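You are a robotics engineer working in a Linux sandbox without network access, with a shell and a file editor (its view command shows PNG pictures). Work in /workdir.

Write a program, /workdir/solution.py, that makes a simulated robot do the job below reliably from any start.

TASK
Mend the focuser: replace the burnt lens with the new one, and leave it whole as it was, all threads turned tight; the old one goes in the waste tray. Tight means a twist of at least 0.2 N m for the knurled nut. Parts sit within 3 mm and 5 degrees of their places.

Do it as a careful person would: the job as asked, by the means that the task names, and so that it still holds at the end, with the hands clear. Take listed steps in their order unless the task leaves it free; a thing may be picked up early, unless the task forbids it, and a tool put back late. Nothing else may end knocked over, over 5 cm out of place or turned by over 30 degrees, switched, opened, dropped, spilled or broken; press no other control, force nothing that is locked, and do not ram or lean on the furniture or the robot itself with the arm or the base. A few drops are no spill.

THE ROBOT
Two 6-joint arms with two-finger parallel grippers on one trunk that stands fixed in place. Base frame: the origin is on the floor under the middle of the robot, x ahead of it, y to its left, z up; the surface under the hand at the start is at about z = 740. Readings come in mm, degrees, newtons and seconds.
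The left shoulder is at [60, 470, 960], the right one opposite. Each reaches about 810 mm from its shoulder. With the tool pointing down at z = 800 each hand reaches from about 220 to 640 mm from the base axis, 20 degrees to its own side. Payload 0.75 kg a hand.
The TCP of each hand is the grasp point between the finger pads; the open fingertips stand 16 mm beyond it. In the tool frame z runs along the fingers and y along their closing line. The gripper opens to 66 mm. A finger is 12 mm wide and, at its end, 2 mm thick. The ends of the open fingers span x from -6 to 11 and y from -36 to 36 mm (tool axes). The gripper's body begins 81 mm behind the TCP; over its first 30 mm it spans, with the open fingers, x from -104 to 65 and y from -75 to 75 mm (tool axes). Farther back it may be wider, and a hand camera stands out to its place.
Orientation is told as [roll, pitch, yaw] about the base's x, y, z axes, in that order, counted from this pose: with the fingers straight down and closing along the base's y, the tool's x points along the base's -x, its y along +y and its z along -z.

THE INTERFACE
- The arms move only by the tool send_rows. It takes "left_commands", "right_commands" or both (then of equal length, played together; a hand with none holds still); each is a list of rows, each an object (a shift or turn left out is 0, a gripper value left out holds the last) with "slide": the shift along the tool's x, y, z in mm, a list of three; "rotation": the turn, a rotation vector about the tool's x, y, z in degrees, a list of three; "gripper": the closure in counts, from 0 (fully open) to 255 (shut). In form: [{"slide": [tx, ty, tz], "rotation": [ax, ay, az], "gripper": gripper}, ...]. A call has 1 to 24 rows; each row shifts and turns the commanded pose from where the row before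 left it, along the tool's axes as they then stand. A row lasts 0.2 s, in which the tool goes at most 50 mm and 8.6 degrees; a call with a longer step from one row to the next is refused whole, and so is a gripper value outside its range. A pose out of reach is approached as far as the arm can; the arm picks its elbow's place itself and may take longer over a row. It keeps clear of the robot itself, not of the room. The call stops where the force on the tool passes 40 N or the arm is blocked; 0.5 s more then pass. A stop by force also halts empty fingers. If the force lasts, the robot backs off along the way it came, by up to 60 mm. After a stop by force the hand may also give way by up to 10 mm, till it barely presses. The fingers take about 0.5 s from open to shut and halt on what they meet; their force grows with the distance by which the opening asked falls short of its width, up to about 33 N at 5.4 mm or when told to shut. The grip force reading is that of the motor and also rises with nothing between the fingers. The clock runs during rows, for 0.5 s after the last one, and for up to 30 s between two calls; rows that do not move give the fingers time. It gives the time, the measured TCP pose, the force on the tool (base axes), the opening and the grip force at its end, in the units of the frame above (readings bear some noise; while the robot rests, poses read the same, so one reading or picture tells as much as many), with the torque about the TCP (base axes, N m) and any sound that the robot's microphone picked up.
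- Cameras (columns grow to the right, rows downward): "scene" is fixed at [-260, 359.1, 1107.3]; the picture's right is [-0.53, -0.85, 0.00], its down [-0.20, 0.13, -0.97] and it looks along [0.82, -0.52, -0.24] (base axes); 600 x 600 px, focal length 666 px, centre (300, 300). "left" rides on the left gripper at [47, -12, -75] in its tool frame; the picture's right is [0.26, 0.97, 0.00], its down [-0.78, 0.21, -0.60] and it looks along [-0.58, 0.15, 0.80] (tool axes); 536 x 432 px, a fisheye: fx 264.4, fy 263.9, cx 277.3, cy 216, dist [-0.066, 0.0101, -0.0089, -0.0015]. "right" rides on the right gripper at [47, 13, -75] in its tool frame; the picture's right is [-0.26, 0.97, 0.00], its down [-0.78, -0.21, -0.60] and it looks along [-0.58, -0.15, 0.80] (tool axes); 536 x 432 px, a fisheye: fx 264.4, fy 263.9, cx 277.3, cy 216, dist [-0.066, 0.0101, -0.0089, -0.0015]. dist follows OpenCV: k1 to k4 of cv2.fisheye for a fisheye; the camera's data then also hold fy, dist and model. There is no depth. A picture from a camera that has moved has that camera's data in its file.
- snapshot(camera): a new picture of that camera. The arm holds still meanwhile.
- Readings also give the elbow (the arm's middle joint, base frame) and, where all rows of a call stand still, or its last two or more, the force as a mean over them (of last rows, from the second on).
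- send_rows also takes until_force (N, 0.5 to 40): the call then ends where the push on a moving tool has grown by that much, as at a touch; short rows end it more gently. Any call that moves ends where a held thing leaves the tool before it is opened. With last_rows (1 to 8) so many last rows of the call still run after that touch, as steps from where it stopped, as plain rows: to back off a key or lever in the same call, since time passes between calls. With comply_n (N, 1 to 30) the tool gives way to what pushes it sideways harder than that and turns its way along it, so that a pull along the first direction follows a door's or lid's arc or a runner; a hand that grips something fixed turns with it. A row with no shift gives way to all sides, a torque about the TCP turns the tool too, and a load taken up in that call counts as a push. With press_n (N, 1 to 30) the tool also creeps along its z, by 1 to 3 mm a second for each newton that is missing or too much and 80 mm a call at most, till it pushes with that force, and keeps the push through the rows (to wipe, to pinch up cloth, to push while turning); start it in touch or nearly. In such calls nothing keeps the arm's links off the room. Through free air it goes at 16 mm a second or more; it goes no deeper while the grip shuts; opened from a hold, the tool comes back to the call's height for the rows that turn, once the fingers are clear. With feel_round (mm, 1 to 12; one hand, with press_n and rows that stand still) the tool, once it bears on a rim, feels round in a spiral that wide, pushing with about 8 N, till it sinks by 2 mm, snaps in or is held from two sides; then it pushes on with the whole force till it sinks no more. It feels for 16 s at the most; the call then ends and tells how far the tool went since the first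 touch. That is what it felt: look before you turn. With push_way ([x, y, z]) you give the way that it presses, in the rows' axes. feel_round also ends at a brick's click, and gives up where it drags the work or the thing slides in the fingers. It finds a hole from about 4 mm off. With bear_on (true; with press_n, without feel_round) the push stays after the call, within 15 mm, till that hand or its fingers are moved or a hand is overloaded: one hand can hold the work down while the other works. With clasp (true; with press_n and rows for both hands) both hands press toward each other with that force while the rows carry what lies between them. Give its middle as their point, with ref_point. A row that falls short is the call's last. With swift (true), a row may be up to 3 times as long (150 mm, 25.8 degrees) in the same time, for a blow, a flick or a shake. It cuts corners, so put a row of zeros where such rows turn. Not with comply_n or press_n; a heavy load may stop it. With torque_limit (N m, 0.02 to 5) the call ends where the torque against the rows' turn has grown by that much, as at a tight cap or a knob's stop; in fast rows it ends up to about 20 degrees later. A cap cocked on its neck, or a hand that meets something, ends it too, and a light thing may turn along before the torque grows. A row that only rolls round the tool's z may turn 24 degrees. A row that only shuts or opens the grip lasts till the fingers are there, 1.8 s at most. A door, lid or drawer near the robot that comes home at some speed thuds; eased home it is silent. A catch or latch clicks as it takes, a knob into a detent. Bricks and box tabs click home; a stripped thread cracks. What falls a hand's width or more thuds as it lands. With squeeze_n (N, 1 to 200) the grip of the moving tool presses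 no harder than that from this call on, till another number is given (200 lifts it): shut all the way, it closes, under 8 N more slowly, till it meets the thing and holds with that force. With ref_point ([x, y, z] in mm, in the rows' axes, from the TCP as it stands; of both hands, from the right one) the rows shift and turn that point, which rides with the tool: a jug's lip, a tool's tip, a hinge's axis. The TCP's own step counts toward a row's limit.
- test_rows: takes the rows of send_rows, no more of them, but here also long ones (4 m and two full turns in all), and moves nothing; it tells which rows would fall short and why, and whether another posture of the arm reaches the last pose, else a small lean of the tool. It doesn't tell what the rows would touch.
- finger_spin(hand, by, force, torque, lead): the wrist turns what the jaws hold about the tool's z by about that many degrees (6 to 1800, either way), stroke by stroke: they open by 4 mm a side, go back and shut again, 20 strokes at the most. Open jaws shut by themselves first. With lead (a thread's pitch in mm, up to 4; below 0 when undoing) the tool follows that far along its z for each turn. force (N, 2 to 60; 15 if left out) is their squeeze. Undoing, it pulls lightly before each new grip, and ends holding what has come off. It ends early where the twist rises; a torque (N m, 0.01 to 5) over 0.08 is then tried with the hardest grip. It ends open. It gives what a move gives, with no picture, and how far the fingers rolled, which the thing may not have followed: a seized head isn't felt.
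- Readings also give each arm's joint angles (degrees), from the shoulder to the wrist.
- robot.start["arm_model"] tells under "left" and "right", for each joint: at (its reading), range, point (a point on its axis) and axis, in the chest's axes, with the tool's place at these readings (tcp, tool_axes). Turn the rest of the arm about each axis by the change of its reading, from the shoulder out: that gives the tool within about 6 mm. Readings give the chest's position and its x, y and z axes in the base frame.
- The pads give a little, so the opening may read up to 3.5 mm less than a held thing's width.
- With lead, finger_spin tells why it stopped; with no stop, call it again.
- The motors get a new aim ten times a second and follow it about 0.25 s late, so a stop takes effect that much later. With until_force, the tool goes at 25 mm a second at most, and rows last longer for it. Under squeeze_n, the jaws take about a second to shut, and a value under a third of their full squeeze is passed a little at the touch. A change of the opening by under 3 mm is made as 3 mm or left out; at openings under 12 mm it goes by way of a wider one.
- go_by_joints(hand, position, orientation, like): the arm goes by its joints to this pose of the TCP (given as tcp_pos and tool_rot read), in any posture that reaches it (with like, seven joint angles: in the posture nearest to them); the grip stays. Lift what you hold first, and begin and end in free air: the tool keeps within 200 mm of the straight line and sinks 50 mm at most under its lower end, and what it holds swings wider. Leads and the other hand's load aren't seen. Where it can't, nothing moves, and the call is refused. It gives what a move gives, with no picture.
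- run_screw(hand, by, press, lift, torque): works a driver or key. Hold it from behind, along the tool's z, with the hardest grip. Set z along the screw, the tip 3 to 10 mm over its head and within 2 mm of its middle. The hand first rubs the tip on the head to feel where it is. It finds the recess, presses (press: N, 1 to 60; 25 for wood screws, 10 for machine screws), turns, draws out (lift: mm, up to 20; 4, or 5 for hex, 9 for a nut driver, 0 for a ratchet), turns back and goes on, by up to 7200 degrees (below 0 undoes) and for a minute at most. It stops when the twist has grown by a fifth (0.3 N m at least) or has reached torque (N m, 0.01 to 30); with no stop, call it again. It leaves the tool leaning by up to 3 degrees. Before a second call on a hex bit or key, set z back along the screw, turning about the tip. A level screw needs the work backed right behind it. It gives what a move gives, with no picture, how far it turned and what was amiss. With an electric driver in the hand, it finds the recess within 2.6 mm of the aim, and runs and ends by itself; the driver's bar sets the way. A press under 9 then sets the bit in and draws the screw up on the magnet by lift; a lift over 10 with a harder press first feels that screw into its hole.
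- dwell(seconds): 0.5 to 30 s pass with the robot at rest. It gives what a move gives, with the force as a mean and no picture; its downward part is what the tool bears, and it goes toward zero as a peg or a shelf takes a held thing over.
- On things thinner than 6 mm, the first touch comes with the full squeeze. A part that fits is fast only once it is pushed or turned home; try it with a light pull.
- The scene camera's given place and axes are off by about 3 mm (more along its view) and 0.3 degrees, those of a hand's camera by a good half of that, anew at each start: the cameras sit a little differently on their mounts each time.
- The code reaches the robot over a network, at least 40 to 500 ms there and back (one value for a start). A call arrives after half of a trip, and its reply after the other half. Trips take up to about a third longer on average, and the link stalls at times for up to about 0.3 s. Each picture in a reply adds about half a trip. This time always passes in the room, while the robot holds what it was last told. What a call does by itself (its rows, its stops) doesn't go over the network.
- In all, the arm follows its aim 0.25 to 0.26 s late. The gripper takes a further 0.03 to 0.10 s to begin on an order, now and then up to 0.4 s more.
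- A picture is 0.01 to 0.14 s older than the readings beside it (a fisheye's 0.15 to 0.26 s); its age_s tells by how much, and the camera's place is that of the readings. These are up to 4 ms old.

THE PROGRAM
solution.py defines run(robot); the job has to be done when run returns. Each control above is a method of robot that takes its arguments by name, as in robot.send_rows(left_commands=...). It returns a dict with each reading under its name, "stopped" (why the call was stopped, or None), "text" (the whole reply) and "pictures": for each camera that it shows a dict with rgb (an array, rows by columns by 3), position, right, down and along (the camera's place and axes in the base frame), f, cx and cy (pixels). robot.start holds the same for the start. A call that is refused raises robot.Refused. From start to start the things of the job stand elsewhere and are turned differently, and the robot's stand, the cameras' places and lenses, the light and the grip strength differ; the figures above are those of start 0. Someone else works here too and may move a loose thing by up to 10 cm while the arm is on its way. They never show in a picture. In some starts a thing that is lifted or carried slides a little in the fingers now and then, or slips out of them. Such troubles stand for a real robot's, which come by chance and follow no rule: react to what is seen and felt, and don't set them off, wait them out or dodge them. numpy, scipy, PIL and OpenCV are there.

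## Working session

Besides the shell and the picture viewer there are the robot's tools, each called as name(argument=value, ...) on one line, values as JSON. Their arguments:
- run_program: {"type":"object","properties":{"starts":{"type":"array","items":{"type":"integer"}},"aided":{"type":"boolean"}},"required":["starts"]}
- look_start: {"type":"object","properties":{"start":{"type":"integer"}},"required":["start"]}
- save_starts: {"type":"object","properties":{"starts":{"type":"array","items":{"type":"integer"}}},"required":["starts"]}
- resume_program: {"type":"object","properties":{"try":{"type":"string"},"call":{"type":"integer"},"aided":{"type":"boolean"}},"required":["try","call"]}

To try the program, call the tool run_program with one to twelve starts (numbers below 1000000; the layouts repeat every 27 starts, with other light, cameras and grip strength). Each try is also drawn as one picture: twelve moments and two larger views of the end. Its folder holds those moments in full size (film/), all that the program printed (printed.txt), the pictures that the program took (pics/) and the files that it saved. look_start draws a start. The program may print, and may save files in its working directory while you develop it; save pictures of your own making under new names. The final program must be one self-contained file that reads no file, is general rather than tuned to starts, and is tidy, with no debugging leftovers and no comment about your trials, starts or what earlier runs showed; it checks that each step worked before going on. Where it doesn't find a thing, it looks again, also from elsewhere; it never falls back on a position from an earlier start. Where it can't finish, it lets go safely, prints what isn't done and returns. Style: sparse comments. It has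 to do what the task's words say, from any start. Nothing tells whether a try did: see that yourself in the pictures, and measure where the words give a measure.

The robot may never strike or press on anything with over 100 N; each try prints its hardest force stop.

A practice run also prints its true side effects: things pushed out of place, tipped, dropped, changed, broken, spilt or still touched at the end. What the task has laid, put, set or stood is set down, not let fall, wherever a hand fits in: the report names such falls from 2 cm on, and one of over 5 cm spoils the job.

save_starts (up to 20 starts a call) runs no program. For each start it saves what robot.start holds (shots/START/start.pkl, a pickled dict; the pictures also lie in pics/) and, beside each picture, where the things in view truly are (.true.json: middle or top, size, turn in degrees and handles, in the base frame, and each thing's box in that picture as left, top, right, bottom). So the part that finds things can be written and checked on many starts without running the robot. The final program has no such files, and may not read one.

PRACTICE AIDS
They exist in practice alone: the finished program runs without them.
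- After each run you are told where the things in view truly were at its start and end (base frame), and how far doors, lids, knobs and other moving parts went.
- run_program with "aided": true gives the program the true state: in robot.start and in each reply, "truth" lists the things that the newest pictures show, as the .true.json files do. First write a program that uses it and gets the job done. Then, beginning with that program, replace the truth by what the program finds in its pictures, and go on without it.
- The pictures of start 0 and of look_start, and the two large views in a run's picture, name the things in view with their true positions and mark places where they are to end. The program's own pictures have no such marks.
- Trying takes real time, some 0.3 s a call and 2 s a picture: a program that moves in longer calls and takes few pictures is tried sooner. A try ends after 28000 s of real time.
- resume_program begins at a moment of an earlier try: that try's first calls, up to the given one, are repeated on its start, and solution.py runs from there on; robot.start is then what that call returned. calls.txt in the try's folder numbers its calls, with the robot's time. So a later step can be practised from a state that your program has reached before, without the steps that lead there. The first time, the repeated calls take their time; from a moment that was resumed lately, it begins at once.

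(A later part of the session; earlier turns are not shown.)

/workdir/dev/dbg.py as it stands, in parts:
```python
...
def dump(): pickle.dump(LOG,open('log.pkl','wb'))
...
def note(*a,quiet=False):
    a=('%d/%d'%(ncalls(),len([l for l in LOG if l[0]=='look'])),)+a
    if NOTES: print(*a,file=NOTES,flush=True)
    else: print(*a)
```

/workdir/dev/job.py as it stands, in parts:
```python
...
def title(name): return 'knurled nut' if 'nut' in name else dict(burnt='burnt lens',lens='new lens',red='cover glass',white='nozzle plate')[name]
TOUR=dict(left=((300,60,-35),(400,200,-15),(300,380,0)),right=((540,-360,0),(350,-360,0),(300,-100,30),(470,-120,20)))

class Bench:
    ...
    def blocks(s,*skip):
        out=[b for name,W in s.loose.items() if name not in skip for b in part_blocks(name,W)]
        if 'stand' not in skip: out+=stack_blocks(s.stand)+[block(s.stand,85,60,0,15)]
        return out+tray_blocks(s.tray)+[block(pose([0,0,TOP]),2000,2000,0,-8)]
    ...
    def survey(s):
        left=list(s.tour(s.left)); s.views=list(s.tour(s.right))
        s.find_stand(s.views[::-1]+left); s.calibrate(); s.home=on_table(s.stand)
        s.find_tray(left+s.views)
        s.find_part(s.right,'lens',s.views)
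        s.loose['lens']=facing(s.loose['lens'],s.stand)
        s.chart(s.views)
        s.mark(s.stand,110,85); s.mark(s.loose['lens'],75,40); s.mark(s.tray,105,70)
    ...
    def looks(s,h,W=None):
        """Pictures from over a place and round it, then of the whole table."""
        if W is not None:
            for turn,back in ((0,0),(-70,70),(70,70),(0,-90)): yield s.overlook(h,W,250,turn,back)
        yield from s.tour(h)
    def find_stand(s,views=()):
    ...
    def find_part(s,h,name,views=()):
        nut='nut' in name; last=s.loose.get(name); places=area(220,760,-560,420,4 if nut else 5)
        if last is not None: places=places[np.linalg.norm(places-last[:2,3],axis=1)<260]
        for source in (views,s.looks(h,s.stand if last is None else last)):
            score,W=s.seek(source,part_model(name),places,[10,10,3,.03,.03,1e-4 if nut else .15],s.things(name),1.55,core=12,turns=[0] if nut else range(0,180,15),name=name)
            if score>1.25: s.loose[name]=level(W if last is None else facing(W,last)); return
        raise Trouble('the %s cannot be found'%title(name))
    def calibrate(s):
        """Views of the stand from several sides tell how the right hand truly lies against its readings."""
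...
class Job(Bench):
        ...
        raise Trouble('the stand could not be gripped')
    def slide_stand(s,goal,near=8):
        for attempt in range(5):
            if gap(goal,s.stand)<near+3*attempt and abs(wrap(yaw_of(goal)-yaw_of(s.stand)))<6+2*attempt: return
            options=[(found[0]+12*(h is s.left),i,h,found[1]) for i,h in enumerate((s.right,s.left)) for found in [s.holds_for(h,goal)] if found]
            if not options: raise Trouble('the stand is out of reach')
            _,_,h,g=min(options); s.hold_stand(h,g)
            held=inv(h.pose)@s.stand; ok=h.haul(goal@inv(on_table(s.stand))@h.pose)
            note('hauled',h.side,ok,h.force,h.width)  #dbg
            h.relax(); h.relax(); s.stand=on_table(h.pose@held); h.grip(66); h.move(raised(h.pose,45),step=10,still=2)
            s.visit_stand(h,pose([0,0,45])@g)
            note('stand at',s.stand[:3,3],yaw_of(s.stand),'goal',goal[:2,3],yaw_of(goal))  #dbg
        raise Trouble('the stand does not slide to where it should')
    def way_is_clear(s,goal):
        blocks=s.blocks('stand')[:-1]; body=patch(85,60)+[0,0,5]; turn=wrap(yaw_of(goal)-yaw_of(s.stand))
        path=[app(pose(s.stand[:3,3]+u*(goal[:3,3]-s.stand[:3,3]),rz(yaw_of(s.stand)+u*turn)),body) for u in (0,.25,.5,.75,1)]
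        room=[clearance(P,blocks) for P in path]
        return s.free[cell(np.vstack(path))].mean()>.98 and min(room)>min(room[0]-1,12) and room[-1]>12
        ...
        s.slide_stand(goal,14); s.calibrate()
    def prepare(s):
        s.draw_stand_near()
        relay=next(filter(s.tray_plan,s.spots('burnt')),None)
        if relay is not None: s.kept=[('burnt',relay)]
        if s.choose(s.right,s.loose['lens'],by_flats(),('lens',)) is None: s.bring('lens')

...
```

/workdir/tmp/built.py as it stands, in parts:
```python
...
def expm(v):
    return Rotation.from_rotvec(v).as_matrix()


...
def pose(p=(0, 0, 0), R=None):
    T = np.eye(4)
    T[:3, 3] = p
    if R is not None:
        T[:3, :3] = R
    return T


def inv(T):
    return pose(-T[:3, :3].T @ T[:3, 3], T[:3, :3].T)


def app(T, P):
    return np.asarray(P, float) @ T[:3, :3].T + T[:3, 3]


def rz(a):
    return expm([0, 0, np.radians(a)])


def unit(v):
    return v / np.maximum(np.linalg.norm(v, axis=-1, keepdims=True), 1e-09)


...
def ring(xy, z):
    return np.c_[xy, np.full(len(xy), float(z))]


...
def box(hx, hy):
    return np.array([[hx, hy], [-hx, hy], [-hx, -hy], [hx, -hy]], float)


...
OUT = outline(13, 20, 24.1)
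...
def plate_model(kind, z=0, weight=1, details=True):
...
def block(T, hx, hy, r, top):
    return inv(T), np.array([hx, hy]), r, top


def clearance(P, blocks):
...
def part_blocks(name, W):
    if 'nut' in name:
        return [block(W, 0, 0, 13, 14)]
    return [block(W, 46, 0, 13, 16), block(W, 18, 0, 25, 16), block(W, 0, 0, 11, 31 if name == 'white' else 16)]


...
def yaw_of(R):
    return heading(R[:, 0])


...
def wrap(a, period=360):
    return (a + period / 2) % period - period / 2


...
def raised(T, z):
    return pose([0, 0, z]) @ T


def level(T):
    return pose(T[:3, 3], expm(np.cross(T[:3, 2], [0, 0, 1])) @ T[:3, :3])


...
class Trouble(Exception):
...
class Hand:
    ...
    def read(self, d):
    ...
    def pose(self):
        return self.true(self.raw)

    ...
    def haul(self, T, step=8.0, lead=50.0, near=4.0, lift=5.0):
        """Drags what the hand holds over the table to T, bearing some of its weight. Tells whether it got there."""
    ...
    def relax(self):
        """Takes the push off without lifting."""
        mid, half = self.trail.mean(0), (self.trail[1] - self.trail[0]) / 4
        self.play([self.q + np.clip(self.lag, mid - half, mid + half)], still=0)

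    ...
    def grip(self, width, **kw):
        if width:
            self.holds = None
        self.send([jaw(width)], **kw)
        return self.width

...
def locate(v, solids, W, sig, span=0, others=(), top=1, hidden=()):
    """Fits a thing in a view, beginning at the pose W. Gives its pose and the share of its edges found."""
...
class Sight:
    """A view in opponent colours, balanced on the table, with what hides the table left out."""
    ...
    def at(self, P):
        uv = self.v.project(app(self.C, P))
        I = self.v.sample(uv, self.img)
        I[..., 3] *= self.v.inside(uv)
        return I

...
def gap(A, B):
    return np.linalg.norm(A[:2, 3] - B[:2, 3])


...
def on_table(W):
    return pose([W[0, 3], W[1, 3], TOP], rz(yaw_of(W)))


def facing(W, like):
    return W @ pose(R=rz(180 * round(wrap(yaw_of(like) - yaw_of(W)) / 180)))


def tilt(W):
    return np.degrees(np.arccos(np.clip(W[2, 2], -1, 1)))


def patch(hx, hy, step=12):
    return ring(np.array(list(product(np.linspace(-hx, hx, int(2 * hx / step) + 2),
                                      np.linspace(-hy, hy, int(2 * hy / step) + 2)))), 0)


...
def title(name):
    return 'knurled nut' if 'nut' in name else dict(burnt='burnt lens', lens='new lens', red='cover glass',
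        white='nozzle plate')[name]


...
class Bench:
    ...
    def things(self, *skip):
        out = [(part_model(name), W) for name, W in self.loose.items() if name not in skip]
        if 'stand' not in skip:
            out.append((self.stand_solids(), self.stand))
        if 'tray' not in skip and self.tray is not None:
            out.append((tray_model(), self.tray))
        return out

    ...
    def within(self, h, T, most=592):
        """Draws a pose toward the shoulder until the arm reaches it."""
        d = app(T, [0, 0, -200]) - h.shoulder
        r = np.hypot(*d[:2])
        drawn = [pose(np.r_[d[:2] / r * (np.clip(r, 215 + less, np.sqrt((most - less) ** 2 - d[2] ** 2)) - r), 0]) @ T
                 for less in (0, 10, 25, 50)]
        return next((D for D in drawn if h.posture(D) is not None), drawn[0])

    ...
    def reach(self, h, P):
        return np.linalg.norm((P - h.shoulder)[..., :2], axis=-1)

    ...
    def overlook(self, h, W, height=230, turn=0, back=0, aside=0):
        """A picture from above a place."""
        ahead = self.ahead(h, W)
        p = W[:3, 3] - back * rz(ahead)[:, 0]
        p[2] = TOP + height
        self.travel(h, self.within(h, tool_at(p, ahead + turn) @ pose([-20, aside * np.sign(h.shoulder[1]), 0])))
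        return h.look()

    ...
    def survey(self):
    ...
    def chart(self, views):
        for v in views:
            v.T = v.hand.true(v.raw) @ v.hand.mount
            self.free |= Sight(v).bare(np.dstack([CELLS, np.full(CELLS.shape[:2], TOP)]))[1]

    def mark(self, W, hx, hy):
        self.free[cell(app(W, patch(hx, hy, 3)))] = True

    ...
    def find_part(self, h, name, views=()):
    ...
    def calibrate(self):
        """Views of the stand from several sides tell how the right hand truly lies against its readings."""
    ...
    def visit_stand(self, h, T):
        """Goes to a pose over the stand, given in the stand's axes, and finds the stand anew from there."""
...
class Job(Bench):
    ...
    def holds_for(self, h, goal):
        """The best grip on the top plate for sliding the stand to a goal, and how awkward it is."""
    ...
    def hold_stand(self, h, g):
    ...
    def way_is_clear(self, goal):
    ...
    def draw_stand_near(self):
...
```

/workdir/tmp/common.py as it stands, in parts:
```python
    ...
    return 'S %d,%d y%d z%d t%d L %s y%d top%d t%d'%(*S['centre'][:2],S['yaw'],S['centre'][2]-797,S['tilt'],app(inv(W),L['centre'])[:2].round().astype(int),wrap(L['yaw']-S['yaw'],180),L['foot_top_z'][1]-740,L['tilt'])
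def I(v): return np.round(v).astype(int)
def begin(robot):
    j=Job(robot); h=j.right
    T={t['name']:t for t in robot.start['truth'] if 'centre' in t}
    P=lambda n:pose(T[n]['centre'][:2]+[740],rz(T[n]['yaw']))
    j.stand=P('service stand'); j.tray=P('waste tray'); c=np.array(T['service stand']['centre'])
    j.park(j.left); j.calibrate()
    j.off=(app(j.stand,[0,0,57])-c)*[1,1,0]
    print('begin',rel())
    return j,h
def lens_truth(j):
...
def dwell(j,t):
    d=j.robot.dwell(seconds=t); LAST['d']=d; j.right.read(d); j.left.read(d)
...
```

```bash
cd /workdir; cp dev/job.py old/job_046.py; cp dev/hand.py old/hand_046.py; python3 - <<'EOF'
p='/workdir/dev/job.py'; t=open(p).read()
def rep(a,b):
    global t
    assert t.count(a)==1,(t.count(a),a); t=t.replace(a,b)
rep('''TOUR=dict(''','''def base_block(W): return block(on_table(W),85,60,0,15)
def leeway(stand,lens): return clearance(app(on_table(lens),plate_model('lens')[0].P),[base_block(stand)])
FEET=ring(box(72.1,47.1),0)
TOUR=dict(''')
rep("[block(s.stand,85,60,0,15)]","[base_block(s.stand)]")
rep('''        s.find_part(s.right,'lens',s.views)
        s.loose['lens']=facing(s.loose['lens'],s.stand)
''','''        s.find_part(s.right,'lens',s.views)
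        s.loose['lens']=facing(s.loose['lens'],s.stand)
''')
rep('''            if score>1.25: s.loose[name]=level(W if last is None else facing(W,last)); return
        raise Trouble('the %s cannot be found'%title(name))
''','''            if score<=1.25: W=s.trace_lens() if name=='lens' else None
            if W is not None: s.loose[name]=level(W if last is None else facing(W,last)); return
        raise Trouble('the %s cannot be found'%title(name))
    def trace_lens(s):
        """Finds the new lens by as much of its dark outline as shows round the stand's base."""
        g=np.arange(-250,251,2.); F=on_table(s.stand); P=app(F,np.stack(np.meshgrid(g,g,[9.]),-1)[:,:,0]); others=s.things('lens')
        views=[v for v in s.views if gap(v.T,F)<220]
        if not views: return None
        I=np.array([Sight(v,others).at(P) for v in views]); seen=I[...,3]>.9
        dark,golden=(I[...,0]<105)&(np.abs(I[...,1])<30),(I[...,2]>60)&(I[...,1]<.8*I[...,2])
        votes=(np.where(dark|golden,1.,-1.)*seen).sum(0)/np.maximum(seen.sum(0),1); found=[]
        near=(np.abs(g)<190)&(np.abs(g)[:,None]<165)
        for turn in range(0,180,3):
            body=cv2.fillPoly(np.zeros((79,79),np.uint8),[np.round((OUT@rz(turn)[:2,:2].T/2+39)*16).astype(np.int32)],1,shift=4)
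            margin=cv2.dilate(body,np.ones((15,15)))-cv2.dilate(body,np.ones((7,7)))
            score=(cv2.filter2D(votes,-1,body*1.)-2*cv2.filter2D(np.maximum(votes,0),-1,margin*1.))*near
            i,j=np.unravel_index(score.argmax(),score.shape); found.append((score[i,j],F@pose([g[j],g[i],0],rz(turn))))
        score,W=max(found,key=lambda f:f[0])
        edges=max(locate(v,plate_model('lens'),W,[6,6,4,.1,.1,.1],8,others,name='trace')[1] for v in views)
        note('trace',round(score),round(edges,2),(inv(F)@W)[:2,3],round(wrap(yaw_of(W)-yaw_of(F),180)),'tilt',round(tilt(s.stand),1),rel())  #dbg
        return W if score>110 and edges>.5 else None
''')
rep('''            for turn,back in ((0,0),(-70,70),(70,70),(0,-90)): yield s.overlook(h,W,250,turn,back)''',
'''            for turn,back in ((0,0),(-70,70),(70,70),(0,-90)):
                s.views.append(s.overlook(h,W,250,turn,back)); yield s.views[-1]''')
rep('''    def slide_stand(s,goal,near=8):
        for attempt in range(5):
            if gap(goal,s.stand)<near+3*attempt and abs(wrap(yaw_of(goal)-yaw_of(s.stand)))<6+2*attempt: return
            options=[(found[0]+12*(h is s.left),i,h,found[1]) for i,h in enumerate((s.right,s.left)) for found in [s.holds_for(h,goal)] if found]
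            if not options: raise Trouble('the stand is out of reach')
            _,_,h,g=min(options); s.hold_stand(h,g)
            held=inv(h.pose)@s.stand; ok=h.haul(goal@inv(on_table(s.stand))@h.pose)
            note('hauled',h.side,ok,h.force,h.width)  #dbg
            h.relax(); h.relax(); s.stand=on_table(h.pose@held); h.grip(66); h.move(raised(h.pose,45),step=10,still=2)
            s.visit_stand(h,pose([0,0,45])@g)
''','''    def release_stand(s,h,W):
        h.relax(); h.relax(); s.stand=W; h.grip(66); h.move(raised(h.pose,15),step=10,still=0); h.move(s.within(h,raised(h.pose,30),605),step=10,still=2)
    def slide_stand(s,goal,near=8):
        for attempt in range(5):
            if gap(goal,s.stand)<near+3*attempt and abs(wrap(yaw_of(goal)-yaw_of(s.stand)))<6+2*attempt: return
            options=[(found[0]+12*(h is s.left),i,h,found[1]) for i,h in enumerate((s.right,s.left)) for found in [s.holds_for(h,goal)] if found]
            if not options: raise Trouble('the stand is out of reach')
            _,_,h,g=min(options); s.hold_stand(h,g)
            held=inv(h.pose)@s.stand; h.haul(goal@inv(on_table(s.stand))@h.pose)
            note('hauled',h.side,h.force,h.width)  #dbg
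            s.release_stand(h,h.pose@held if tilt(s.stand)>1.5 else on_table(h.pose@held))
            s.visit_stand(h,pose([0,0,45])@g)
''')
rep('''    def way_is_clear(s,goal):
        blocks=s.blocks('stand')[:-1]; body=patch(85,60)+[0,0,5]; turn=wrap(yaw_of(goal)-yaw_of(s.stand))
        path=[app(pose(s.stand[:3,3]+u*(goal[:3,3]-s.stand[:3,3]),rz(yaw_of(s.stand)+u*turn)),body) for u in (0,.25,.5,.75,1)]
''','''    def way_is_clear(s,goal,towed=None):
        blocks=s.blocks('stand',towed)[:-1]; body=patch(85,60); F=on_table(s.stand); turn=wrap(yaw_of(goal)-yaw_of(F))
        if towed: body=np.vstack([body,app(inv(F)@on_table(s.loose[towed]),ring(OUT,0))])
        path=[app(pose(F[:3,3]+u*(goal[:3,3]-F[:3,3]),rz(yaw_of(F)+u*turn)),body+[0,0,5]) for u in (0,.25,.5,.75,1)]
''')
rep('''    def prepare(s):
        s.draw_stand_near()
''','''    def ways_off(s):
        """Slides that take the base off the lens, first those that are short and keep its feet away from the lens."""
        F=on_table(s.stand); L=on_table(s.loose['lens']); ways=[]
        for d in (F[:3,:3]@rz(turn)[:,0] for turn in range(0,360,10)):
            far=next(far for far in range(10,400,5) if leeway(pose(d*far)@F,L)>22)
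            rubs=sum(clearance(app(F,FEET)+d*u,part_blocks('lens',L))<12 for u in range(0,far,5))
            ways.append((far+rubs*(5+10*abs(d@F[:3,0])),d*far))
        return [shift for cost,shift in sorted(ways,key=lambda w:w[0]) if cost<min(c for c,_ in ways)*1.3+15]
    def plan_off(s):
        """A place to slide the stand to first, if need be, and the slide from there that takes it off the lens."""
        F=on_table(s.stand); ways=s.ways_off(); able=lambda W:s.way_is_clear(W,'lens') and s.reach(s.right,W[:3,3])>250 and (s.holds_for(s.right,W) or [99])[0]<30
        for move in sorted(product(range(-120,121,20),repeat=2),key=lambda m:np.hypot(*m)):
            start=pose([*move,0])@F
            if not any(move) or able(start):
                shift=next((shift for shift in ways if able(pose(shift)@start)),None)
                if shift is not None: return start,shift
        raise Trouble('there is no room to draw the stand off the new lens')
    def draw_off(s,wait):
        """Holds the stand while a wedged lens works loose, then slides it off, tipped up if it rests on the lens."""
        h=s.right; start,shift=s.plan_off(); goal=pose(shift)@start; F=on_table(s.stand); resting=tilt(s.stand)>4.5
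        note('draw off',(start-F)[:2,3],shift,shift@F[:3,:3],'resting',resting)  #dbg
        s.hold_stand(h,s.holds_for(h,goal)[1]); held=inv(h.pose)@s.stand
        h.haul(start@inv(F)@h.pose); h.relax()
        if resting:
            d=unit(shift); lever=(app(start,FEET)-start[:3,3])@d; pivot=pose(start[:3,3]+d*lever.max())
            tipped=pivot@pose(R=expm(np.cross([0,0,1],d)*24/np.ptp(lever)))@inv(pivot)@start@inv(held)
            h.haul(pose(d*8)@tipped,step=3,lift=10)
            note('tipped',h.force,h.width,rel())  #dbg
            h.haul(pose(shift)@tipped,lift=10)
            note('hauled',h.force,h.width,rel())  #dbg
            h.move(on_table(h.pose@held)@inv(held),step=4,free=False)
        else:
            for _ in range(wait//30): h.read(s.robot.dwell(seconds=30))
            h.haul(pose(shift)@h.pose)
        note('hauled',h.force,h.width,rel())  #dbg
        s.release_stand(h,on_table(h.pose@held))
    def free_lens(s):
        for attempt in range(12):
            L=s.loose['lens']
            if leeway(s.stand,L)>4*bool(attempt)-2 and tilt(s.stand)<2: return
            s.mark(L,75,40); F=on_table(s.stand); s.draw_off(150*bool(attempt))
            s.views=[]; s.calibrate(); s.views.append(s.overlook(s.right,L,180,back=20)); s.chart(s.views); s.find_part(s.right,'lens',s.views[::-1])
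            print(attempt,I((inv(on_table(s.stand))@s.loose['lens'])[:2,3]),rel())  #dbg
        raise Trouble('the new lens is wedged in the base of the stand and does not come free')
    def prepare(s):
        s.free_lens(); s.draw_stand_near()
''')
open(p,'w').write(t)
p='/workdir/dev/dbg.py'; t=open(p).read()
t+='''
def I(v): return np.round(v).astype(int)
def rel():
    T={t['name']:t for t in LAST.get('d',{}).get('truth',[]) if 'centre' in t}
    if 'service stand' not in T or 'lens' not in T: return ''
    S,L=T['service stand'],T['lens']; a=np.radians(S['yaw']); c=np.array(S['centre'])
    if 'nozzle plate' in T: c=c-(np.array(T['nozzle plate']['centre'])-c)*57/46.5
    d=(np.array(L['centre'])-c)[:2]@np.array([[np.cos(a),-np.sin(a)],[np.sin(a),np.cos(a)]])
    return '[S %d,%d y%d t%d L %d,%d z%d y%d t%d]'%(*c[:2],S['yaw'],S['tilt'],*d.round(),L['centre'][2]-748,(L['yaw']-S['yaw']+90)%180-90,L['tilt'])
'''
open(p,'w').write(t)
EOF
cat > solution.py <<'E'
import sys;sys.path[:0]=['/workdir/dev','/workdir/tmp']
import job
def run(robot):
    try:
        j=job.Job(robot); j.survey(); print('survey',job.rel()); j.free_lens(); print('free',job.rel())
    except job.Trouble as e: print('TROUBLE',e)
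    finally: job.dump()
E
python3 tools/build.py tmp/built.py | grep -v unread
```

```text
unused: ['stroke']
1973 lines
```

run_program(starts=[1,3,9,25], aided=true)

```text
start 1: the program ran to its end; ended at 109 s after 72 calls; force stops 0; side effects: none; picture: runs/047_start1/film.png
truly, at the start (base frame, mm): service stand middle [525.0, -254.0, 807.0], turned -55.0 degrees; collimator middle [529.0, -253.0, 776.0], turned -55.0 degrees; spacer block middle [527.0, -253.0, 795.0], turned -55.0 degrees; lens middle [585.0, -302.0, 748.0], turned -68.0 degrees; cover glass middle [522.0, -254.0, 830.0], turned -55.0 degrees; nozzle plate middle [519.0, -255.0, 853.0], turned -55.0 degrees; knurled nut middle [492.0, -217.0, 854.0], turned -55.0 degrees; knurled nut middle [544.0, -293.0, 859.0], turned -55.0 degrees; burnt lens middle [524.0, -254.0, 814.0], turned -55.0 degrees; waste tray top [410.0, -64.0, 744.0], turned -178.0 degrees; waste tray middle [410.0, -64.0, 755.0], turned -178.0 degrees; cylinder barrel middle [245.0, 240.0, 765.0], turned -81.0 degrees
truly, at the end (base frame, mm): service stand middle [456.0, -303.0, 797.0], turned -55.0 degrees; collimator middle [456.0, -303.0, 766.0], turned -55.0 degrees; spacer block middle [456.0, -303.0, 785.0], turned -55.0 degrees; lens middle [585.0, -302.0, 748.0], turned -68.0 degrees; cover glass middle [456.0, -303.0, 820.0], turned -55.0 degrees; nozzle plate middle [456.0, -303.0, 843.0], turned -55.0 degrees; knurled nut middle [429.0, -266.0, 847.0], turned -55.0 degrees; knurled nut middle [482.0, -341.0, 847.0], turned -55.0 degrees; burnt lens middle [456.0, -303.0, 804.0], turned -55.0 degrees; waste tray top [410.0, -64.0, 744.0], turned -178.0 degrees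; leaflet middle [771.0, -39.0, 873.0], turned -87.0 degrees; cylinder barrel middle [245.0, 240.0, 765.0], turned -81.0 degrees; waste tray middle [410.0, -64.0, 755.0], turned -178.0 degrees
survey [S 532,-252 y-55 t8 L 71,15 z0 y-13 t0]
0 [ -74 -106] [S 456,-303 y-55 t0 L 73,106 z0 y-13 t0]
free [S 456,-303 y-55 t0 L 73,106 z0 y-13 t0]

start 3: the program ran to its end; ended at 422 s after 176 calls; force stops 0; side effects: none; picture: runs/047_start3/film.png
truly, at the start (base frame, mm): service stand middle [493.0, -136.0, 804.0], turned -16.0 degrees; collimator middle [491.0, -140.0, 773.0], turned -16.0 degrees; spacer block middle [492.0, -138.0, 792.0], turned -16.0 degrees; lens middle [515.0, -236.0, 748.0], turned -59.0 degrees; cover glass middle [493.0, -133.0, 827.0], turned -16.0 degrees; nozzle plate middle [494.0, -130.0, 850.0], turned -16.0 degrees; knurled nut middle [450.0, -116.0, 854.0], turned -16.0 degrees; knurled nut middle [539.0, -142.0, 854.0], turned -16.0 degrees; burnt lens middle [493.0, -135.0, 811.0], turned -16.0 degrees; waste tray top [572.0, 118.0, 744.0], turned -39.0 degrees; waste tray middle [572.0, 118.0, 755.0], turned -39.0 degrees; cylinder barrel middle [295.0, 390.0, 765.0], turned -81.0 degrees
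truly, at the end (base frame, mm): service stand middle [527.0, -105.0, 797.0], turned -15.0 degrees; collimator middle [527.0, -105.0, 766.0], turned -15.0 degrees; spacer block middle [527.0, -105.0, 785.0], turned -15.0 degrees; lens middle [515.0, -237.0, 748.0], turned -59.0 degrees; cover glass middle [527.0, -105.0, 820.0], turned -15.0 degrees; nozzle plate middle [527.0, -105.0, 843.0], turned -15.0 degrees; knurled nut middle [482.0, -94.0, 847.0], turned -14.0 degrees; knurled nut middle [571.0, -117.0, 847.0], turned -15.0 degrees; burnt lens middle [527.0, -105.0, 804.0], turned -15.0 degrees; waste tray top [572.0, 118.0, 744.0], turned -39.0 degrees; cylinder barrel middle [295.0, 390.0, 765.0], turned -81.0 degrees; waste tray middle [572.0, 118.0, 755.0], turned -39.0 degrees
survey [S 491,-143 y-16 t8 L 48,-83 z0 y-43 t0]
0 [-44  97] [S 502,-127 y-16 t5 L 43,-100 z0 y-43 t0]
1 [-43  96] [S 500,-128 y-15 t5 L 42,-101 z0 y-44 t0]
2 [-34 107] [S 511,-120 y-15 t0 L 34,-112 z0 y-44 t0]
3 [-22 126] [S 527,-105 y-15 t0 L 23,-131 z0 y-44 t0]
free [S 527,-105 y-15 t0 L 23,-131 z0 y-44 t0]

start 9: the program ran to its end; ended at 946 s after 262 calls; force stops 0; side effects: none; picture: runs/047_start9/film.png
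truly, at the start (base frame, mm): service stand middle [465.0, -44.0, 797.0], turned -138.0 degrees; collimator middle [465.0, -44.0, 766.0], turned -138.0 degrees; spacer block middle [465.0, -44.0, 785.0], turned -138.0 degrees; lens middle [383.0, -102.0, 751.0], turned -96.0 degrees; cover glass middle [466.0, -44.0, 820.0], turned -138.0 degrees; nozzle plate middle [466.0, -44.0, 844.0], turned -138.0 degrees; knurled nut middle [500.0, -13.0, 847.0], turned -138.0 degrees; knurled nut middle [432.0, -75.0, 848.0], turned -138.0 degrees; burnt lens middle [466.0, -44.0, 804.0], turned -138.0 degrees; waste tray top [501.0, 202.0, 744.0], turned -20.0 degrees; waste tray middle [501.0, 202.0, 755.0], turned -20.0 degrees
truly, at the end (base frame, mm): service stand middle [645.0, -147.0, 797.0], turned -133.0 degrees; collimator middle [645.0, -147.0, 766.0], turned -133.0 degrees; spacer block middle [645.0, -147.0, 785.0], turned -133.0 degrees; lens middle [470.0, -141.0, 748.0], turned 170.0 degrees; cover glass middle [646.0, -147.0, 820.0], turned -133.0 degrees; nozzle plate middle [646.0, -147.0, 843.0], turned -133.0 degrees; knurled nut middle [677.0, -114.0, 847.0], turned -133.0 degrees; knurled nut middle [614.0, -181.0, 847.0], turned -133.0 degrees; burnt lens middle [646.0, -147.0, 804.0], turned -133.0 degrees; waste tray top [501.0, 202.0, 744.0], turned -20.0 degrees; cylinder barrel middle [245.0, 490.0, 765.0], turned -81.0 degrees; waste tray middle [501.0, 202.0, 755.0], turned -20.0 degrees; leaflet middle [831.0, 34.0, 873.0], turned -85.0 degrees
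survey [S 463,-44 y-138 t0 L 99,-11 z3 y42 t5]
0 [-100   16] [S 495,7 y-138 t0 L 100,-14 z3 y38 t5]
1 [-118   36] [S 561,-23 y-137 t0 L 121,-40 z8 y13 t8]
2 [-125   63] [S 605,-69 y-136 t0 L 127,-66 z7 y-23 t8]
3 [-127   95] [S 637,-111 y-135 t0 L 130,-97 z0 y-48 t0]
4 [-114  130] [S 643,-147 y-133 t0 L 114,-131 z0 y-57 t0]
free [S 643,-147 y-133 t0 L 114,-131 z0 y-57 t0]

start 25: the program ran to its end; ended at 761 s after 211 calls; force stops 0; side effects: none; picture: runs/047_start25/film.png
truly, at the start (base frame, mm): service stand middle [408.0, -119.0, 799.0], turned -63.0 degrees; collimator middle [409.0, -118.0, 768.0], turned -63.0 degrees; spacer block middle [408.0, -119.0, 787.0], turned -63.0 degrees; lens middle [470.0, -163.0, 753.0], turned -74.0 degrees; cover glass middle [407.0, -119.0, 822.0], turned -63.0 degrees; nozzle plate middle [406.0, -120.0, 846.0], turned -63.0 degrees; knurled nut middle [385.0, -79.0, 849.0], turned -63.0 degrees; knurled nut middle [427.0, -161.0, 849.0], turned -63.0 degrees; burnt lens middle [407.0, -119.0, 806.0], turned -63.0 degrees; waste tray top [458.0, 160.0, 744.0], turned -59.0 degrees; waste tray middle [458.0, 160.0, 755.0], turned -59.0 degrees; cylinder barrel middle [245.0, 390.0, 765.0], turned -81.0 degrees
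truly, at the end (base frame, mm): service stand middle [285.0, -154.0, 797.0], turned -62.0 degrees; collimator middle [285.0, -154.0, 766.0], turned -62.0 degrees; spacer block middle [285.0, -154.0, 785.0], turned -62.0 degrees; lens middle [409.0, -280.0, 748.0], turned -126.0 degrees; cover glass middle [285.0, -155.0, 820.0], turned -62.0 degrees; nozzle plate middle [285.0, -155.0, 843.0], turned -62.0 degrees; knurled nut middle [264.0, -114.0, 847.0], turned -61.0 degrees; knurled nut middle [307.0, -195.0, 847.0], turned -61.0 degrees; burnt lens middle [285.0, -155.0, 804.0], turned -62.0 degrees; waste tray top [458.0, 160.0, 744.0], turned -59.0 degrees; cylinder barrel middle [245.0, 390.0, 765.0], turned -81.0 degrees; waste tray middle [458.0, 160.0, 755.0], turned -59.0 degrees
survey [S 410,-117 y-63 t3 L 67,33 z5 y-11 t6]
0 [-74 -40] [S 348,-149 y-64 t3 L 69,35 z5 y-8 t6]
1 [-91 -42] [S 284,-175 y-64 t2 L 88,43 z5 y-4 t6]
2 [-101  -20] [S 313,-198 y-63 t2 L 89,37 z30 y-32 t42]
3 [-165  -46] [S 285,-152 y-62 t0 L 171,50 z0 y-64 t0]
free [S 285,-152 y-62 t0 L 171,50 z0 y-64 t0]
```

```bash
cd /workdir; for n in 3 9 25; do echo == $n; grep -E "draw off|tipped|hauled|trace |seek lens|!" runs/047_start$n/notes.txt | grep -v "see trace" | cut -c1-170; done; grep -E " haul |tipped|hauled" runs/047_start3/notes.txt | head -40 | cut -c1-120
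```

```text
== 3
25/11 seek lens 1.6 (array([ 518.23, -231.27,  740.2 ]), 122, 1)
25/11 draw off [0. 0.] [26.55 53.81  0.  ] [-10.42 -59.09   0.  ] resting True
44/13 tipped [-17.8 -16.4  -9.1] 47.2 [S 497,-134 y-16 t11 L 45,-92 z0 y-43 t0]
47/13 hauled [-12.7 -14.  -16.1] 47.2 [S 504,-125 y-16 t11 L 40,-103 z0 y-43 t0]
48/13 hauled [10.6 12.4 -1.1] 47.6 [S 504,-125 y-16 t4 L 41,-103 z0 y-43 t0]
64/18 seek lens 1.83 (array([ 509.92, -239.46,  740.14]), 120, 2)
64/18 draw off [0. 0.] [ 8.75 28.7   0.  ] [ -0. -30.   0.] resting True
77/20 tipped [-11.8 -11.6 -10.2] 47.2 [S 502,-128 y-16 t6 L 42,-100 z0 y-43 t0]
77/20 hauled [-11.8 -11.6 -10.2] 47.2 [S 502,-128 y-16 t6 L 42,-100 z0 y-43 t0]
78/20 hauled [11.3 14.   4.5] 47.9 [S 500,-127 y-15 t5 L 43,-101 z0 y-43 t0]
95/25 seek lens 1.82 (array([ 514.79, -240.23,  740.16]), 121, 3)
95/25 draw off [0. 0.] [20.46 28.4   0.  ] [-11.97 -32.89   0.  ] resting True
117/27 tipped [-19.2 -16.5  -9.5] 47.2 [S 510,-121 y-15 t7 L 34,-111 z0 y-44 t0]
119/27 hauled [-15.8 -14.3 -12.1] 47.2 [S 510,-119 y-15 t8 L 35,-112 z0 y-44 t0]
120/27 hauled [22.4 12.7 -3.1] 47.2 [S 512,-120 y-15 t2 L 33,-112 z0 y-44 t0]
137/32 seek lens 1.84 (array([ 516.09, -238.74,  738.88]), 120, 3)
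137/32 draw off [0. 0.] [17.76 17.6   0.  ] [-12.5  -21.65   0.  ] resting False
154/34 hauled [-19.7 -15.9  -6. ] 47.2 [S 527,-105 y-15 t0 L 23,-131 z0 y-44 t0]
171/39 seek lens 1.85 (array([ 516.06, -238.39,  738.42]), 121, 3)
== 9
25/11 seek lens 1.7 (array([ 385.51, -102.41,  739.99]), 83, 0)
25/11 draw off [0. 0.] [28.3  52.91  0.  ] [56.38 20.52  0.  ] resting False
43/13 hauled [-12.4 -22.3  -7.2] 47.6 [S 497,4 y-138 t0 L 100,-15 z3 y39 t5]
60/18 seek lens 1.56 (array([413.38, -50.67, 740.04]), 82, 1)
60/18 draw off [0. 0.] [ 66.85 -34.     0.  ] [ 25.65 -70.48   0.  ] resting False
88/20 hauled [-26.9  -4.6  -6.5] 47.6 [S 559,-21 y-137 t1 L 121,-37 z9 y13 t9]
105/25 seek lens 1.62 (array([450.03, -77.9 , 742.56]), 55, 2)
105/25 draw off [0. 0.] [ 44.45 -47.42   0.  ] [ -0. -65.   0.] resting False
133/27 hauled [-23.4  -6.1 -10.5] 47.3 [S 603,-70 y-136 t1 L 125,-66 z8 y-23 t9]
150/32 seek lens 1.76 (array([ 471.62, -112.09,  742.97]), 21, 3)
150/32 draw off [0. 0.] [ 31.23 -45.27   0.  ] [ -9.55 -54.16   0.  ] resting False
176/34 hauled [-21.4  -2.9  -6.7] 47.6 [S 634,-113 y-136 t0 L 129,-94 z0 y-47 t0]
193/39 seek lens 1.81 (array([ 480.13, -136.91,  738.07]), -2, 1)
193/39 draw off [0. 0.] [ 10.35 -38.64   0.  ] [-20.   -34.64   0.  ] resting False
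225/41 hauled [-24.9  -1.   -7.7] 47.3 [S 644,-146 y-134 t1 L 117,-130 z0 y-56 t0]
242/46 seek lens 1.84 (array([ 472.39, -142.36,  738.02]), 170, 1)
== 25
25/11 seek lens 0 False
25/11 trace 316 0.94 [-72. -36.] -12 tilt 2.1 [S 410,-117 y-63 t3 L 67,33 z5 y-11 t6]
25/11 draw off [0. 0.] [-67.09 -33.53   0.  ] [ 0. 75.  0.] resting False
45/13 hauled [19.9  9.1 -5.2] 47.4 [S 349,-148 y-64 t4 L 70,33 z8 y-9 t7]
62/18 seek lens 0.52 (array([516.  ,  79.5 , 741.13]), 28, 0)
62/18 trace 360 0.95 [-74. -40.] -12 tilt 2.1 [S 348,-149 y-64 t3 L 69,35 z5 y-8 t6]
62/18 draw off [0. 0.] [-63.19 -30.11   0.  ] [ 0. 70.  0.] resting False
81/20 hauled [18.5  9.9 -5.2] 47.4 [S 285,-175 y-64 t4 L 87,41 z8 y-5 t7]
98/25 seek lens 1.58 (array([ 366.41, -245.93,  739.45]), 112, 1)
98/25 draw off [80.  0.] [-58.38 -28.57   0.  ] [ 0. 65.  0.] resting False
127/27 hauled [18.8  9.  -5.7] 47.4 [S 313,-199 y-63 t3 L 97,41 z8 y-21 t5]
144/32 seek lens 1.21 (array([ 402.82, -280.56,  741.85]), 96, 0)
144/32 trace 738 0.5 [-100.  -46.] -21 tilt 1.8 [S 313,-198 y-63 t2 L 89,37 z30 y-32 t42]
160/40 seek lens 1.28 (array([ 380.33, -286.3 ,  740.36]), 78, 0)
160/40 draw off [0. 0.] [-24.9   49.04   0.  ] [55. -0.  0.] resting False
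179/42 hauled [  0.7 -14.   -5.6] 47.6 [S 285,-152 y-62 t0 L 171,50 z0 y-64 t0]
196/47 seek lens 1.76 (array([ 407.94, -284.04,  738.12]), 54, 1)
39/13     haul [ 497.3 -137.2  855.5] [-11.1 -11.9 -13.8] 47.6
40/13     haul [ 497.9 -135.6  856.3] [-14.9 -15.  -10.1] 47.2
41/13     haul [ 499.8 -132.6  856.7] [-16.4 -15.4  -8.4] 47.2
42/13     haul [ 502.2 -129.5  856.9] [-16.4 -16.3 -10.1] 47.2
43/13     haul [ 503.8 -126.6  857.3] [-18.2 -16.2  -9.8] 47.2
44/13     haul [ 506.  -123.7  857.5] [-17.8 -16.4  -9.1] 47.2
44/13 tipped [-17.8 -16.4  -9.1] 47.2 [S 497,-134 y-16 t11 L 45,-92 z0 y-43 t0]
45/13     haul [ 509.7 -118.7  857.9] [-16.3 -16.2 -16.3] 47.2
46/13     haul [ 511.4 -116.6  858.1] [-15.7 -16.2 -16.9] 47.2
47/13     haul [ 512.8 -114.5  858.2] [-12.7 -14.  -16.1] 47.2
47/13 hauled [-12.7 -14.  -16.1] 47.2 [S 504,-125 y-16 t11 L 40,-103 z0 y-43 t0]
48/13 hauled [10.6 12.4 -1.1] 47.6 [S 504,-125 y-16 t4 L 41,-103 z0 y-43 t0]
76/20     haul [ 506.7 -125.3  853.8] [-13.5 -10.6 -12.3] 47.6
77/20     haul [ 507.  -123.2  854.5] [-11.8 -11.6 -10.2] 47.2
77/20 tipped [-11.8 -11.6 -10.2] 47.2 [S 502,-128 y-16 t6 L 42,-100 z0 y-43 t0]
77/20 hauled [-11.8 -11.6 -10.2] 47.2 [S 502,-128 y-16 t6 L 42,-100 z0 y-43 t0]
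78/20 hauled [11.3 14.   4.5] 47.9 [S 500,-127 y-15 t5 L 43,-101 z0 y-43 t0]
111/27     haul [ 505.6 -128.1  854.8] [ -7.2  -8.5 -14.8] 47.2
112/27     haul [ 506.  -127.5  855.2] [-14.4 -13.2 -11.4] 47.6
113/27     haul [ 506.6 -126.1  855.8] [-19.2 -16.4  -7.6] 47.2
114/27     haul [ 509.  -123.2  856.2] [-19.3 -15.9  -9.9] 47.2
115/27     haul [ 511.3 -120.6  856.8] [-20.5 -16.7  -7.8] 47.2
116/27     haul [ 512.8 -119.1  857. ] [-21.2 -17.2 -10.9] 47.2
117/27     haul [ 516.9 -114.9  857.6] [-19.2 -16.5  -9.5] 47.2
117/27 tipped [-19.2 -16.5  -9.5] 47.2 [S 510,-121 y-15 t7 L 34,-111 z0 y-44 t0]
118/27     haul [ 517.  -114.9  857.9] [-15.7 -14.7 -15.5] 47.6
119/27     haul [ 518.5 -112.9  858.1] [-15.8 -14.3 -12.1] 47.2
119/27 hauled [-15.8 -14.3 -12.1] 47.2 [S 510,-119 y-15 t8 L 35,-112 z0 y-44 t0]
120/27 hauled [22.4 12.7 -3.1] 47.2 [S 512,-120 y-15 t2 L 33,-112 z0 y-44 t0]
151/34     haul [ 515.8  -126.    844.26] [-16.9 -14.6  -7.5] 47.6
152/34     haul [ 520.4  -121.4   844.16] [-15.5 -15.7  -6.5] 47.2
153/34     haul [ 526.6  -116.    843.96] [-20.5 -16.6  -6.8] 47.2
154/34     haul [ 530.   -113.    843.86] [-19.7 -15.9  -6. ] 47.2
154/34 hauled [-19.7 -15.9  -6. ] 47.2 [S 527,-105 y-15 t0 L 23,-131 z0 y-44 t0]
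```

```bash
cd /workdir; for d in runs/047* runs/046* runs/044* runs/033*; do echo $d $(ls -l --time-style=+%H:%M -tr $d/pics | sed -n '2p;$p' | awk '{print $6}') $(tail -1 $d/calls.txt | cut -c1-60); done; ls runs/033_start107; cat runs/033_start107/printed.txt | tail; grep -n -B12 -A8 TROUBLE runs/033_start107/notes.txt | head -60 | cut -c1-170
```

```text
runs/047_start1 00:00 00:00 72 108.9 s snapshot
runs/047_start25 00:00 00:00 211 760.4 s snapshot
runs/047_start3 00:00 00:00 176 422.3 s snapshot
runs/047_start9 00:00 00:00 262 945.9 s snapshot
runs/046_start110 00:00 00:00 829 1353.5 s send_rows
runs/044_start15 00:00 00:00 141 613.6 s dwell
runs/044_start16 00:00 00:00 197 866.4 s dwell
runs/044_start17 00:00 00:00 202 839.2 s dwell
runs/044_start21 00:00 00:00 179 683.9 s dwell
runs/044_start25 00:00 00:00 107 410.0 s dwell
runs/044_start5 00:00 00:00 217 881.6 s dwell
runs/033_start104 00:00 00:00 706 1207.0 s send_rows
runs/033_start105 00:00 00:00 878 1156.5 s send_rows
runs/033_start107 00:00 00:00 1095 1513.3 s snapshot
runs/033_start85 00:00 00:00 799 1198.3 s send_rows
runs/033_start91 00:00 00:00 727 1003.8 s send_rows
runs/033_start94 00:00 00:00 794 1266.7 s send_rows
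calls.txt
film
film.png
log.pkl
notes.txt
pics
printed.txt
solution.py
TROUBLE the burnt slipped out of the fingers
TROUBLE a place is out of reach
TROUBLE the burnt lens could not be picked up
TROUBLE the burnt lens cannot be taken where it lies
TROUBLE a place is out of reach
Not done: a place is out of reach
345-697/98 aligned 0.84 [ 1.94 -5.3   0.27] [ 1.06 -2.17  0.38]
346-699/99     see tray 0.95 [494.33 170.96 728.6 ] 39.1 tilt [-0.08 -0.72] moved [ 11.36   2.74 -11.4 ]
347-699/99     see tray 0.95 [494.34 170.99 728.6 ] 39.1 tilt [-0.05 -0.73] moved [  0.02   0.03 -11.4 ]
348-703/100     see burnt 0.95 [300.9  -29.27 740.71] -178.4 tilt [-0.02  0.01] moved [-0.94 -2.36  0.71]
349-703/100     like 0.91
350-705/101     see burnt 0.94 [301.68 -29.12 740.86] -178.2 tilt [-0.02  0.03] moved [0.78 0.14 0.15]
351-705/101     like 0.91
352-708/101     lower 2.9 [-0.17 -1.22  1.4 ] [-0.1  -0.11  0.12] [-1.9  3.   1.9]
353-709/101     lower 0 [ 0.13 -2.12  1.85] [-0.39 -0.22  0.12] [-3.7  8.1  1.9]
354-710/101 picked burnt [-0.47 -1.12  2.05] 47.3
355-712/102     see held 0.93 [301.48 -26.33 760.57] -177.5 tilt [ 0.26 -0.65] moved [0.52 1.19 0.3 ]
356-714/102    ! ['heard: thud', 'stopped in row 12 (left hand): the held thing left the tool; the commanded pose is now the measured one']
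357:714/102 TROUBLE the burnt slipped out of the fingers
358-719/103     see tray 0.75 [493.81 170.6  728.48] 38.7 tilt [-0.31 -0.35] moved [ -0.53  -0.39 -11.52]
359-719/103     see tray 0.82 [492.64 166.83 737.65] 39.2 tilt [-0.03  0.71] moved [-1.17 -3.76 -2.35]
360-719/103 in tray 0.0
361-719/103 seek burnt 0 False
362-721/104     see burnt 0.87 [403.36  61.17 742.16] 119.6 tilt [-0.19  0.38] moved [-1.64  1.17  2.16]
363-721/104     see burnt 0.87 [403.28  61.25 743.39] 119.6 tilt [-0.28  0.58] moved [-0.08  0.08  1.23]
364-721/104     see burnt 0.25 [423.6   86.47 740.15] 160.8 tilt [-0.02  0.02] moved [-1.4   1.47  0.15]
365-721/104     see burnt 0.25 [423.33  85.86 740.17] 159.9 tilt [-0.03  0.01] moved [-0.26 -0.61  0.02]
--
390-761/111     like 0.9
391-763/112     see burnt 0.56 [403.59  73.31 742.99] 119.6 tilt [ 0.02 -0.03] moved [-0.8  -0.02 -0.05]
392-763/112     like 0.89
393-771/112     lower 11.8 [-0.4   0.17  0.3 ] [ 0.12 -0.05  0.27] [-1.5 -0.5  1.7]
394-772/112     lower 9.5 [0.7  0.67 1.2 ] [ 0.14 -0.32  0.22] [1.1 1.4 2.2]
395-773/112     lower 6.3 [ 0.6   1.07 -0.7 ] [ 0.21 -0.25  0.24] [-3.2 -3.   4.2]
396-774/112     lower 4.3 [ 0.   -0.13 -2.9 ] [ 0.05 -0.11 -0.25] [-2.6 -4.   5. ]
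397-776/112 missed burnt [ 1.4   0.47 -1.14] 0.0
398-781/113     see burnt 0.55 [407.69  74.08 742.91] 118.3 tilt [-0.04 -0.04] moved [ 4.1   0.77 -0.07]
399-781/113     like 0.9
400-783/114     see burnt 0.57 [407.16  73.4  742.7 ] 118.5 tilt [ 0.01 -0.05] moved [-0.53 -0.68 -0.22]
401-783/114     like 0.87
402:783/114 TROUBLE a place is out of reach
403-788/115 spot burnt [375. -45.] -7 seen 1.0 taken 0.0
404-790/116 spot burnt [ 315. -285.] -24 seen 1.0 taken 0.0
405-794/117     see burnt 0.55 [406.54  74.53 742.87] 118.7 tilt [-0.03 -0.03] moved [-0.62  1.13  0.17]
406-794/117     like 0.88
407-796/118     see burnt 0.71 [406.31  74.56 743.19] 118.7 tilt [ 0.18 -0.14] moved [-0.24  0.04  0.32]
408-796/118     like 0.85
409-800/118     lower 11.0 [0.17 0.15 2.4 ] [ 0.34 -0.11 -0.13] [ 0.5 -0.8  1.9]
410-801/118     lower 6.6 [ 0.37 -0.25 -0.8 ] [ 0.22 -0.25 -0.12] [-3.8 -5.4  4. ]
--
454-872/126 missed burnt [-1.76 -1.49 -1.61] 0.0
455-877/127     see burnt 0.57 [396.22  91.68 743.34] 116.5 tilt [-0.01 -0.1 ] moved [ 0.02  0.99 -0.07]
456-877/127     like 0.89
457-879/128     see burnt 0.71 [396.08  91.17 743.33] 116.6 tilt [ 0.06 -0.17] moved [-0.13 -0.51 -0.01]
458-879/128     like 0.86
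459-881/128     lower 11.9 [1.23 1.48 2.7 ] [ 0.49 -0.17  0.04] [-4.1 -6.4  2.4]
460-882/128     lower 7.2 [ 0.93  0.38 -0.2 ] [ 0.28 -0.1   0.  ] [ -4.5 -10.2   3.9]
461-883/128     lower 5.2 [ 0.63 -0.22 -2.2 ] [ 0.07 -0.04  0.06] [-3.7 -7.7  2. ]
462-884/128     lower 3.2 [ 0.03 -3.02 -4.1 ] [-0.56  0.18 -0.35] [-1.3 -4.7  1.6]
463-885/128     lower 1.2 [-0.47 -3.82 -6.2 ] [-0.91  0.38 -0.39] [0.1 1.4 1.6]
464-886/128     lower 0 [-0.57 -3.32 -7.18] [-0.82  0.17  0.17] [-5.1 -8.1  3.2]
465-887/128 missed burnt [-0.37 -2.72 -1.28] 0.0
466:889/128 TROUBLE the burnt lens could not be picked up
467-894/129 spot burnt [375. -45.] -7 seen 1.0 taken 0.0
468-896/130 spot burnt [ 315. -285.] -24 seen 1.0 taken 0.0
469-900/131     see burnt 0.55 [391.37  96.75 742.47] 116.6 tilt [-0.07 -0.  ] moved [-4.71  5.58 -0.86]
```

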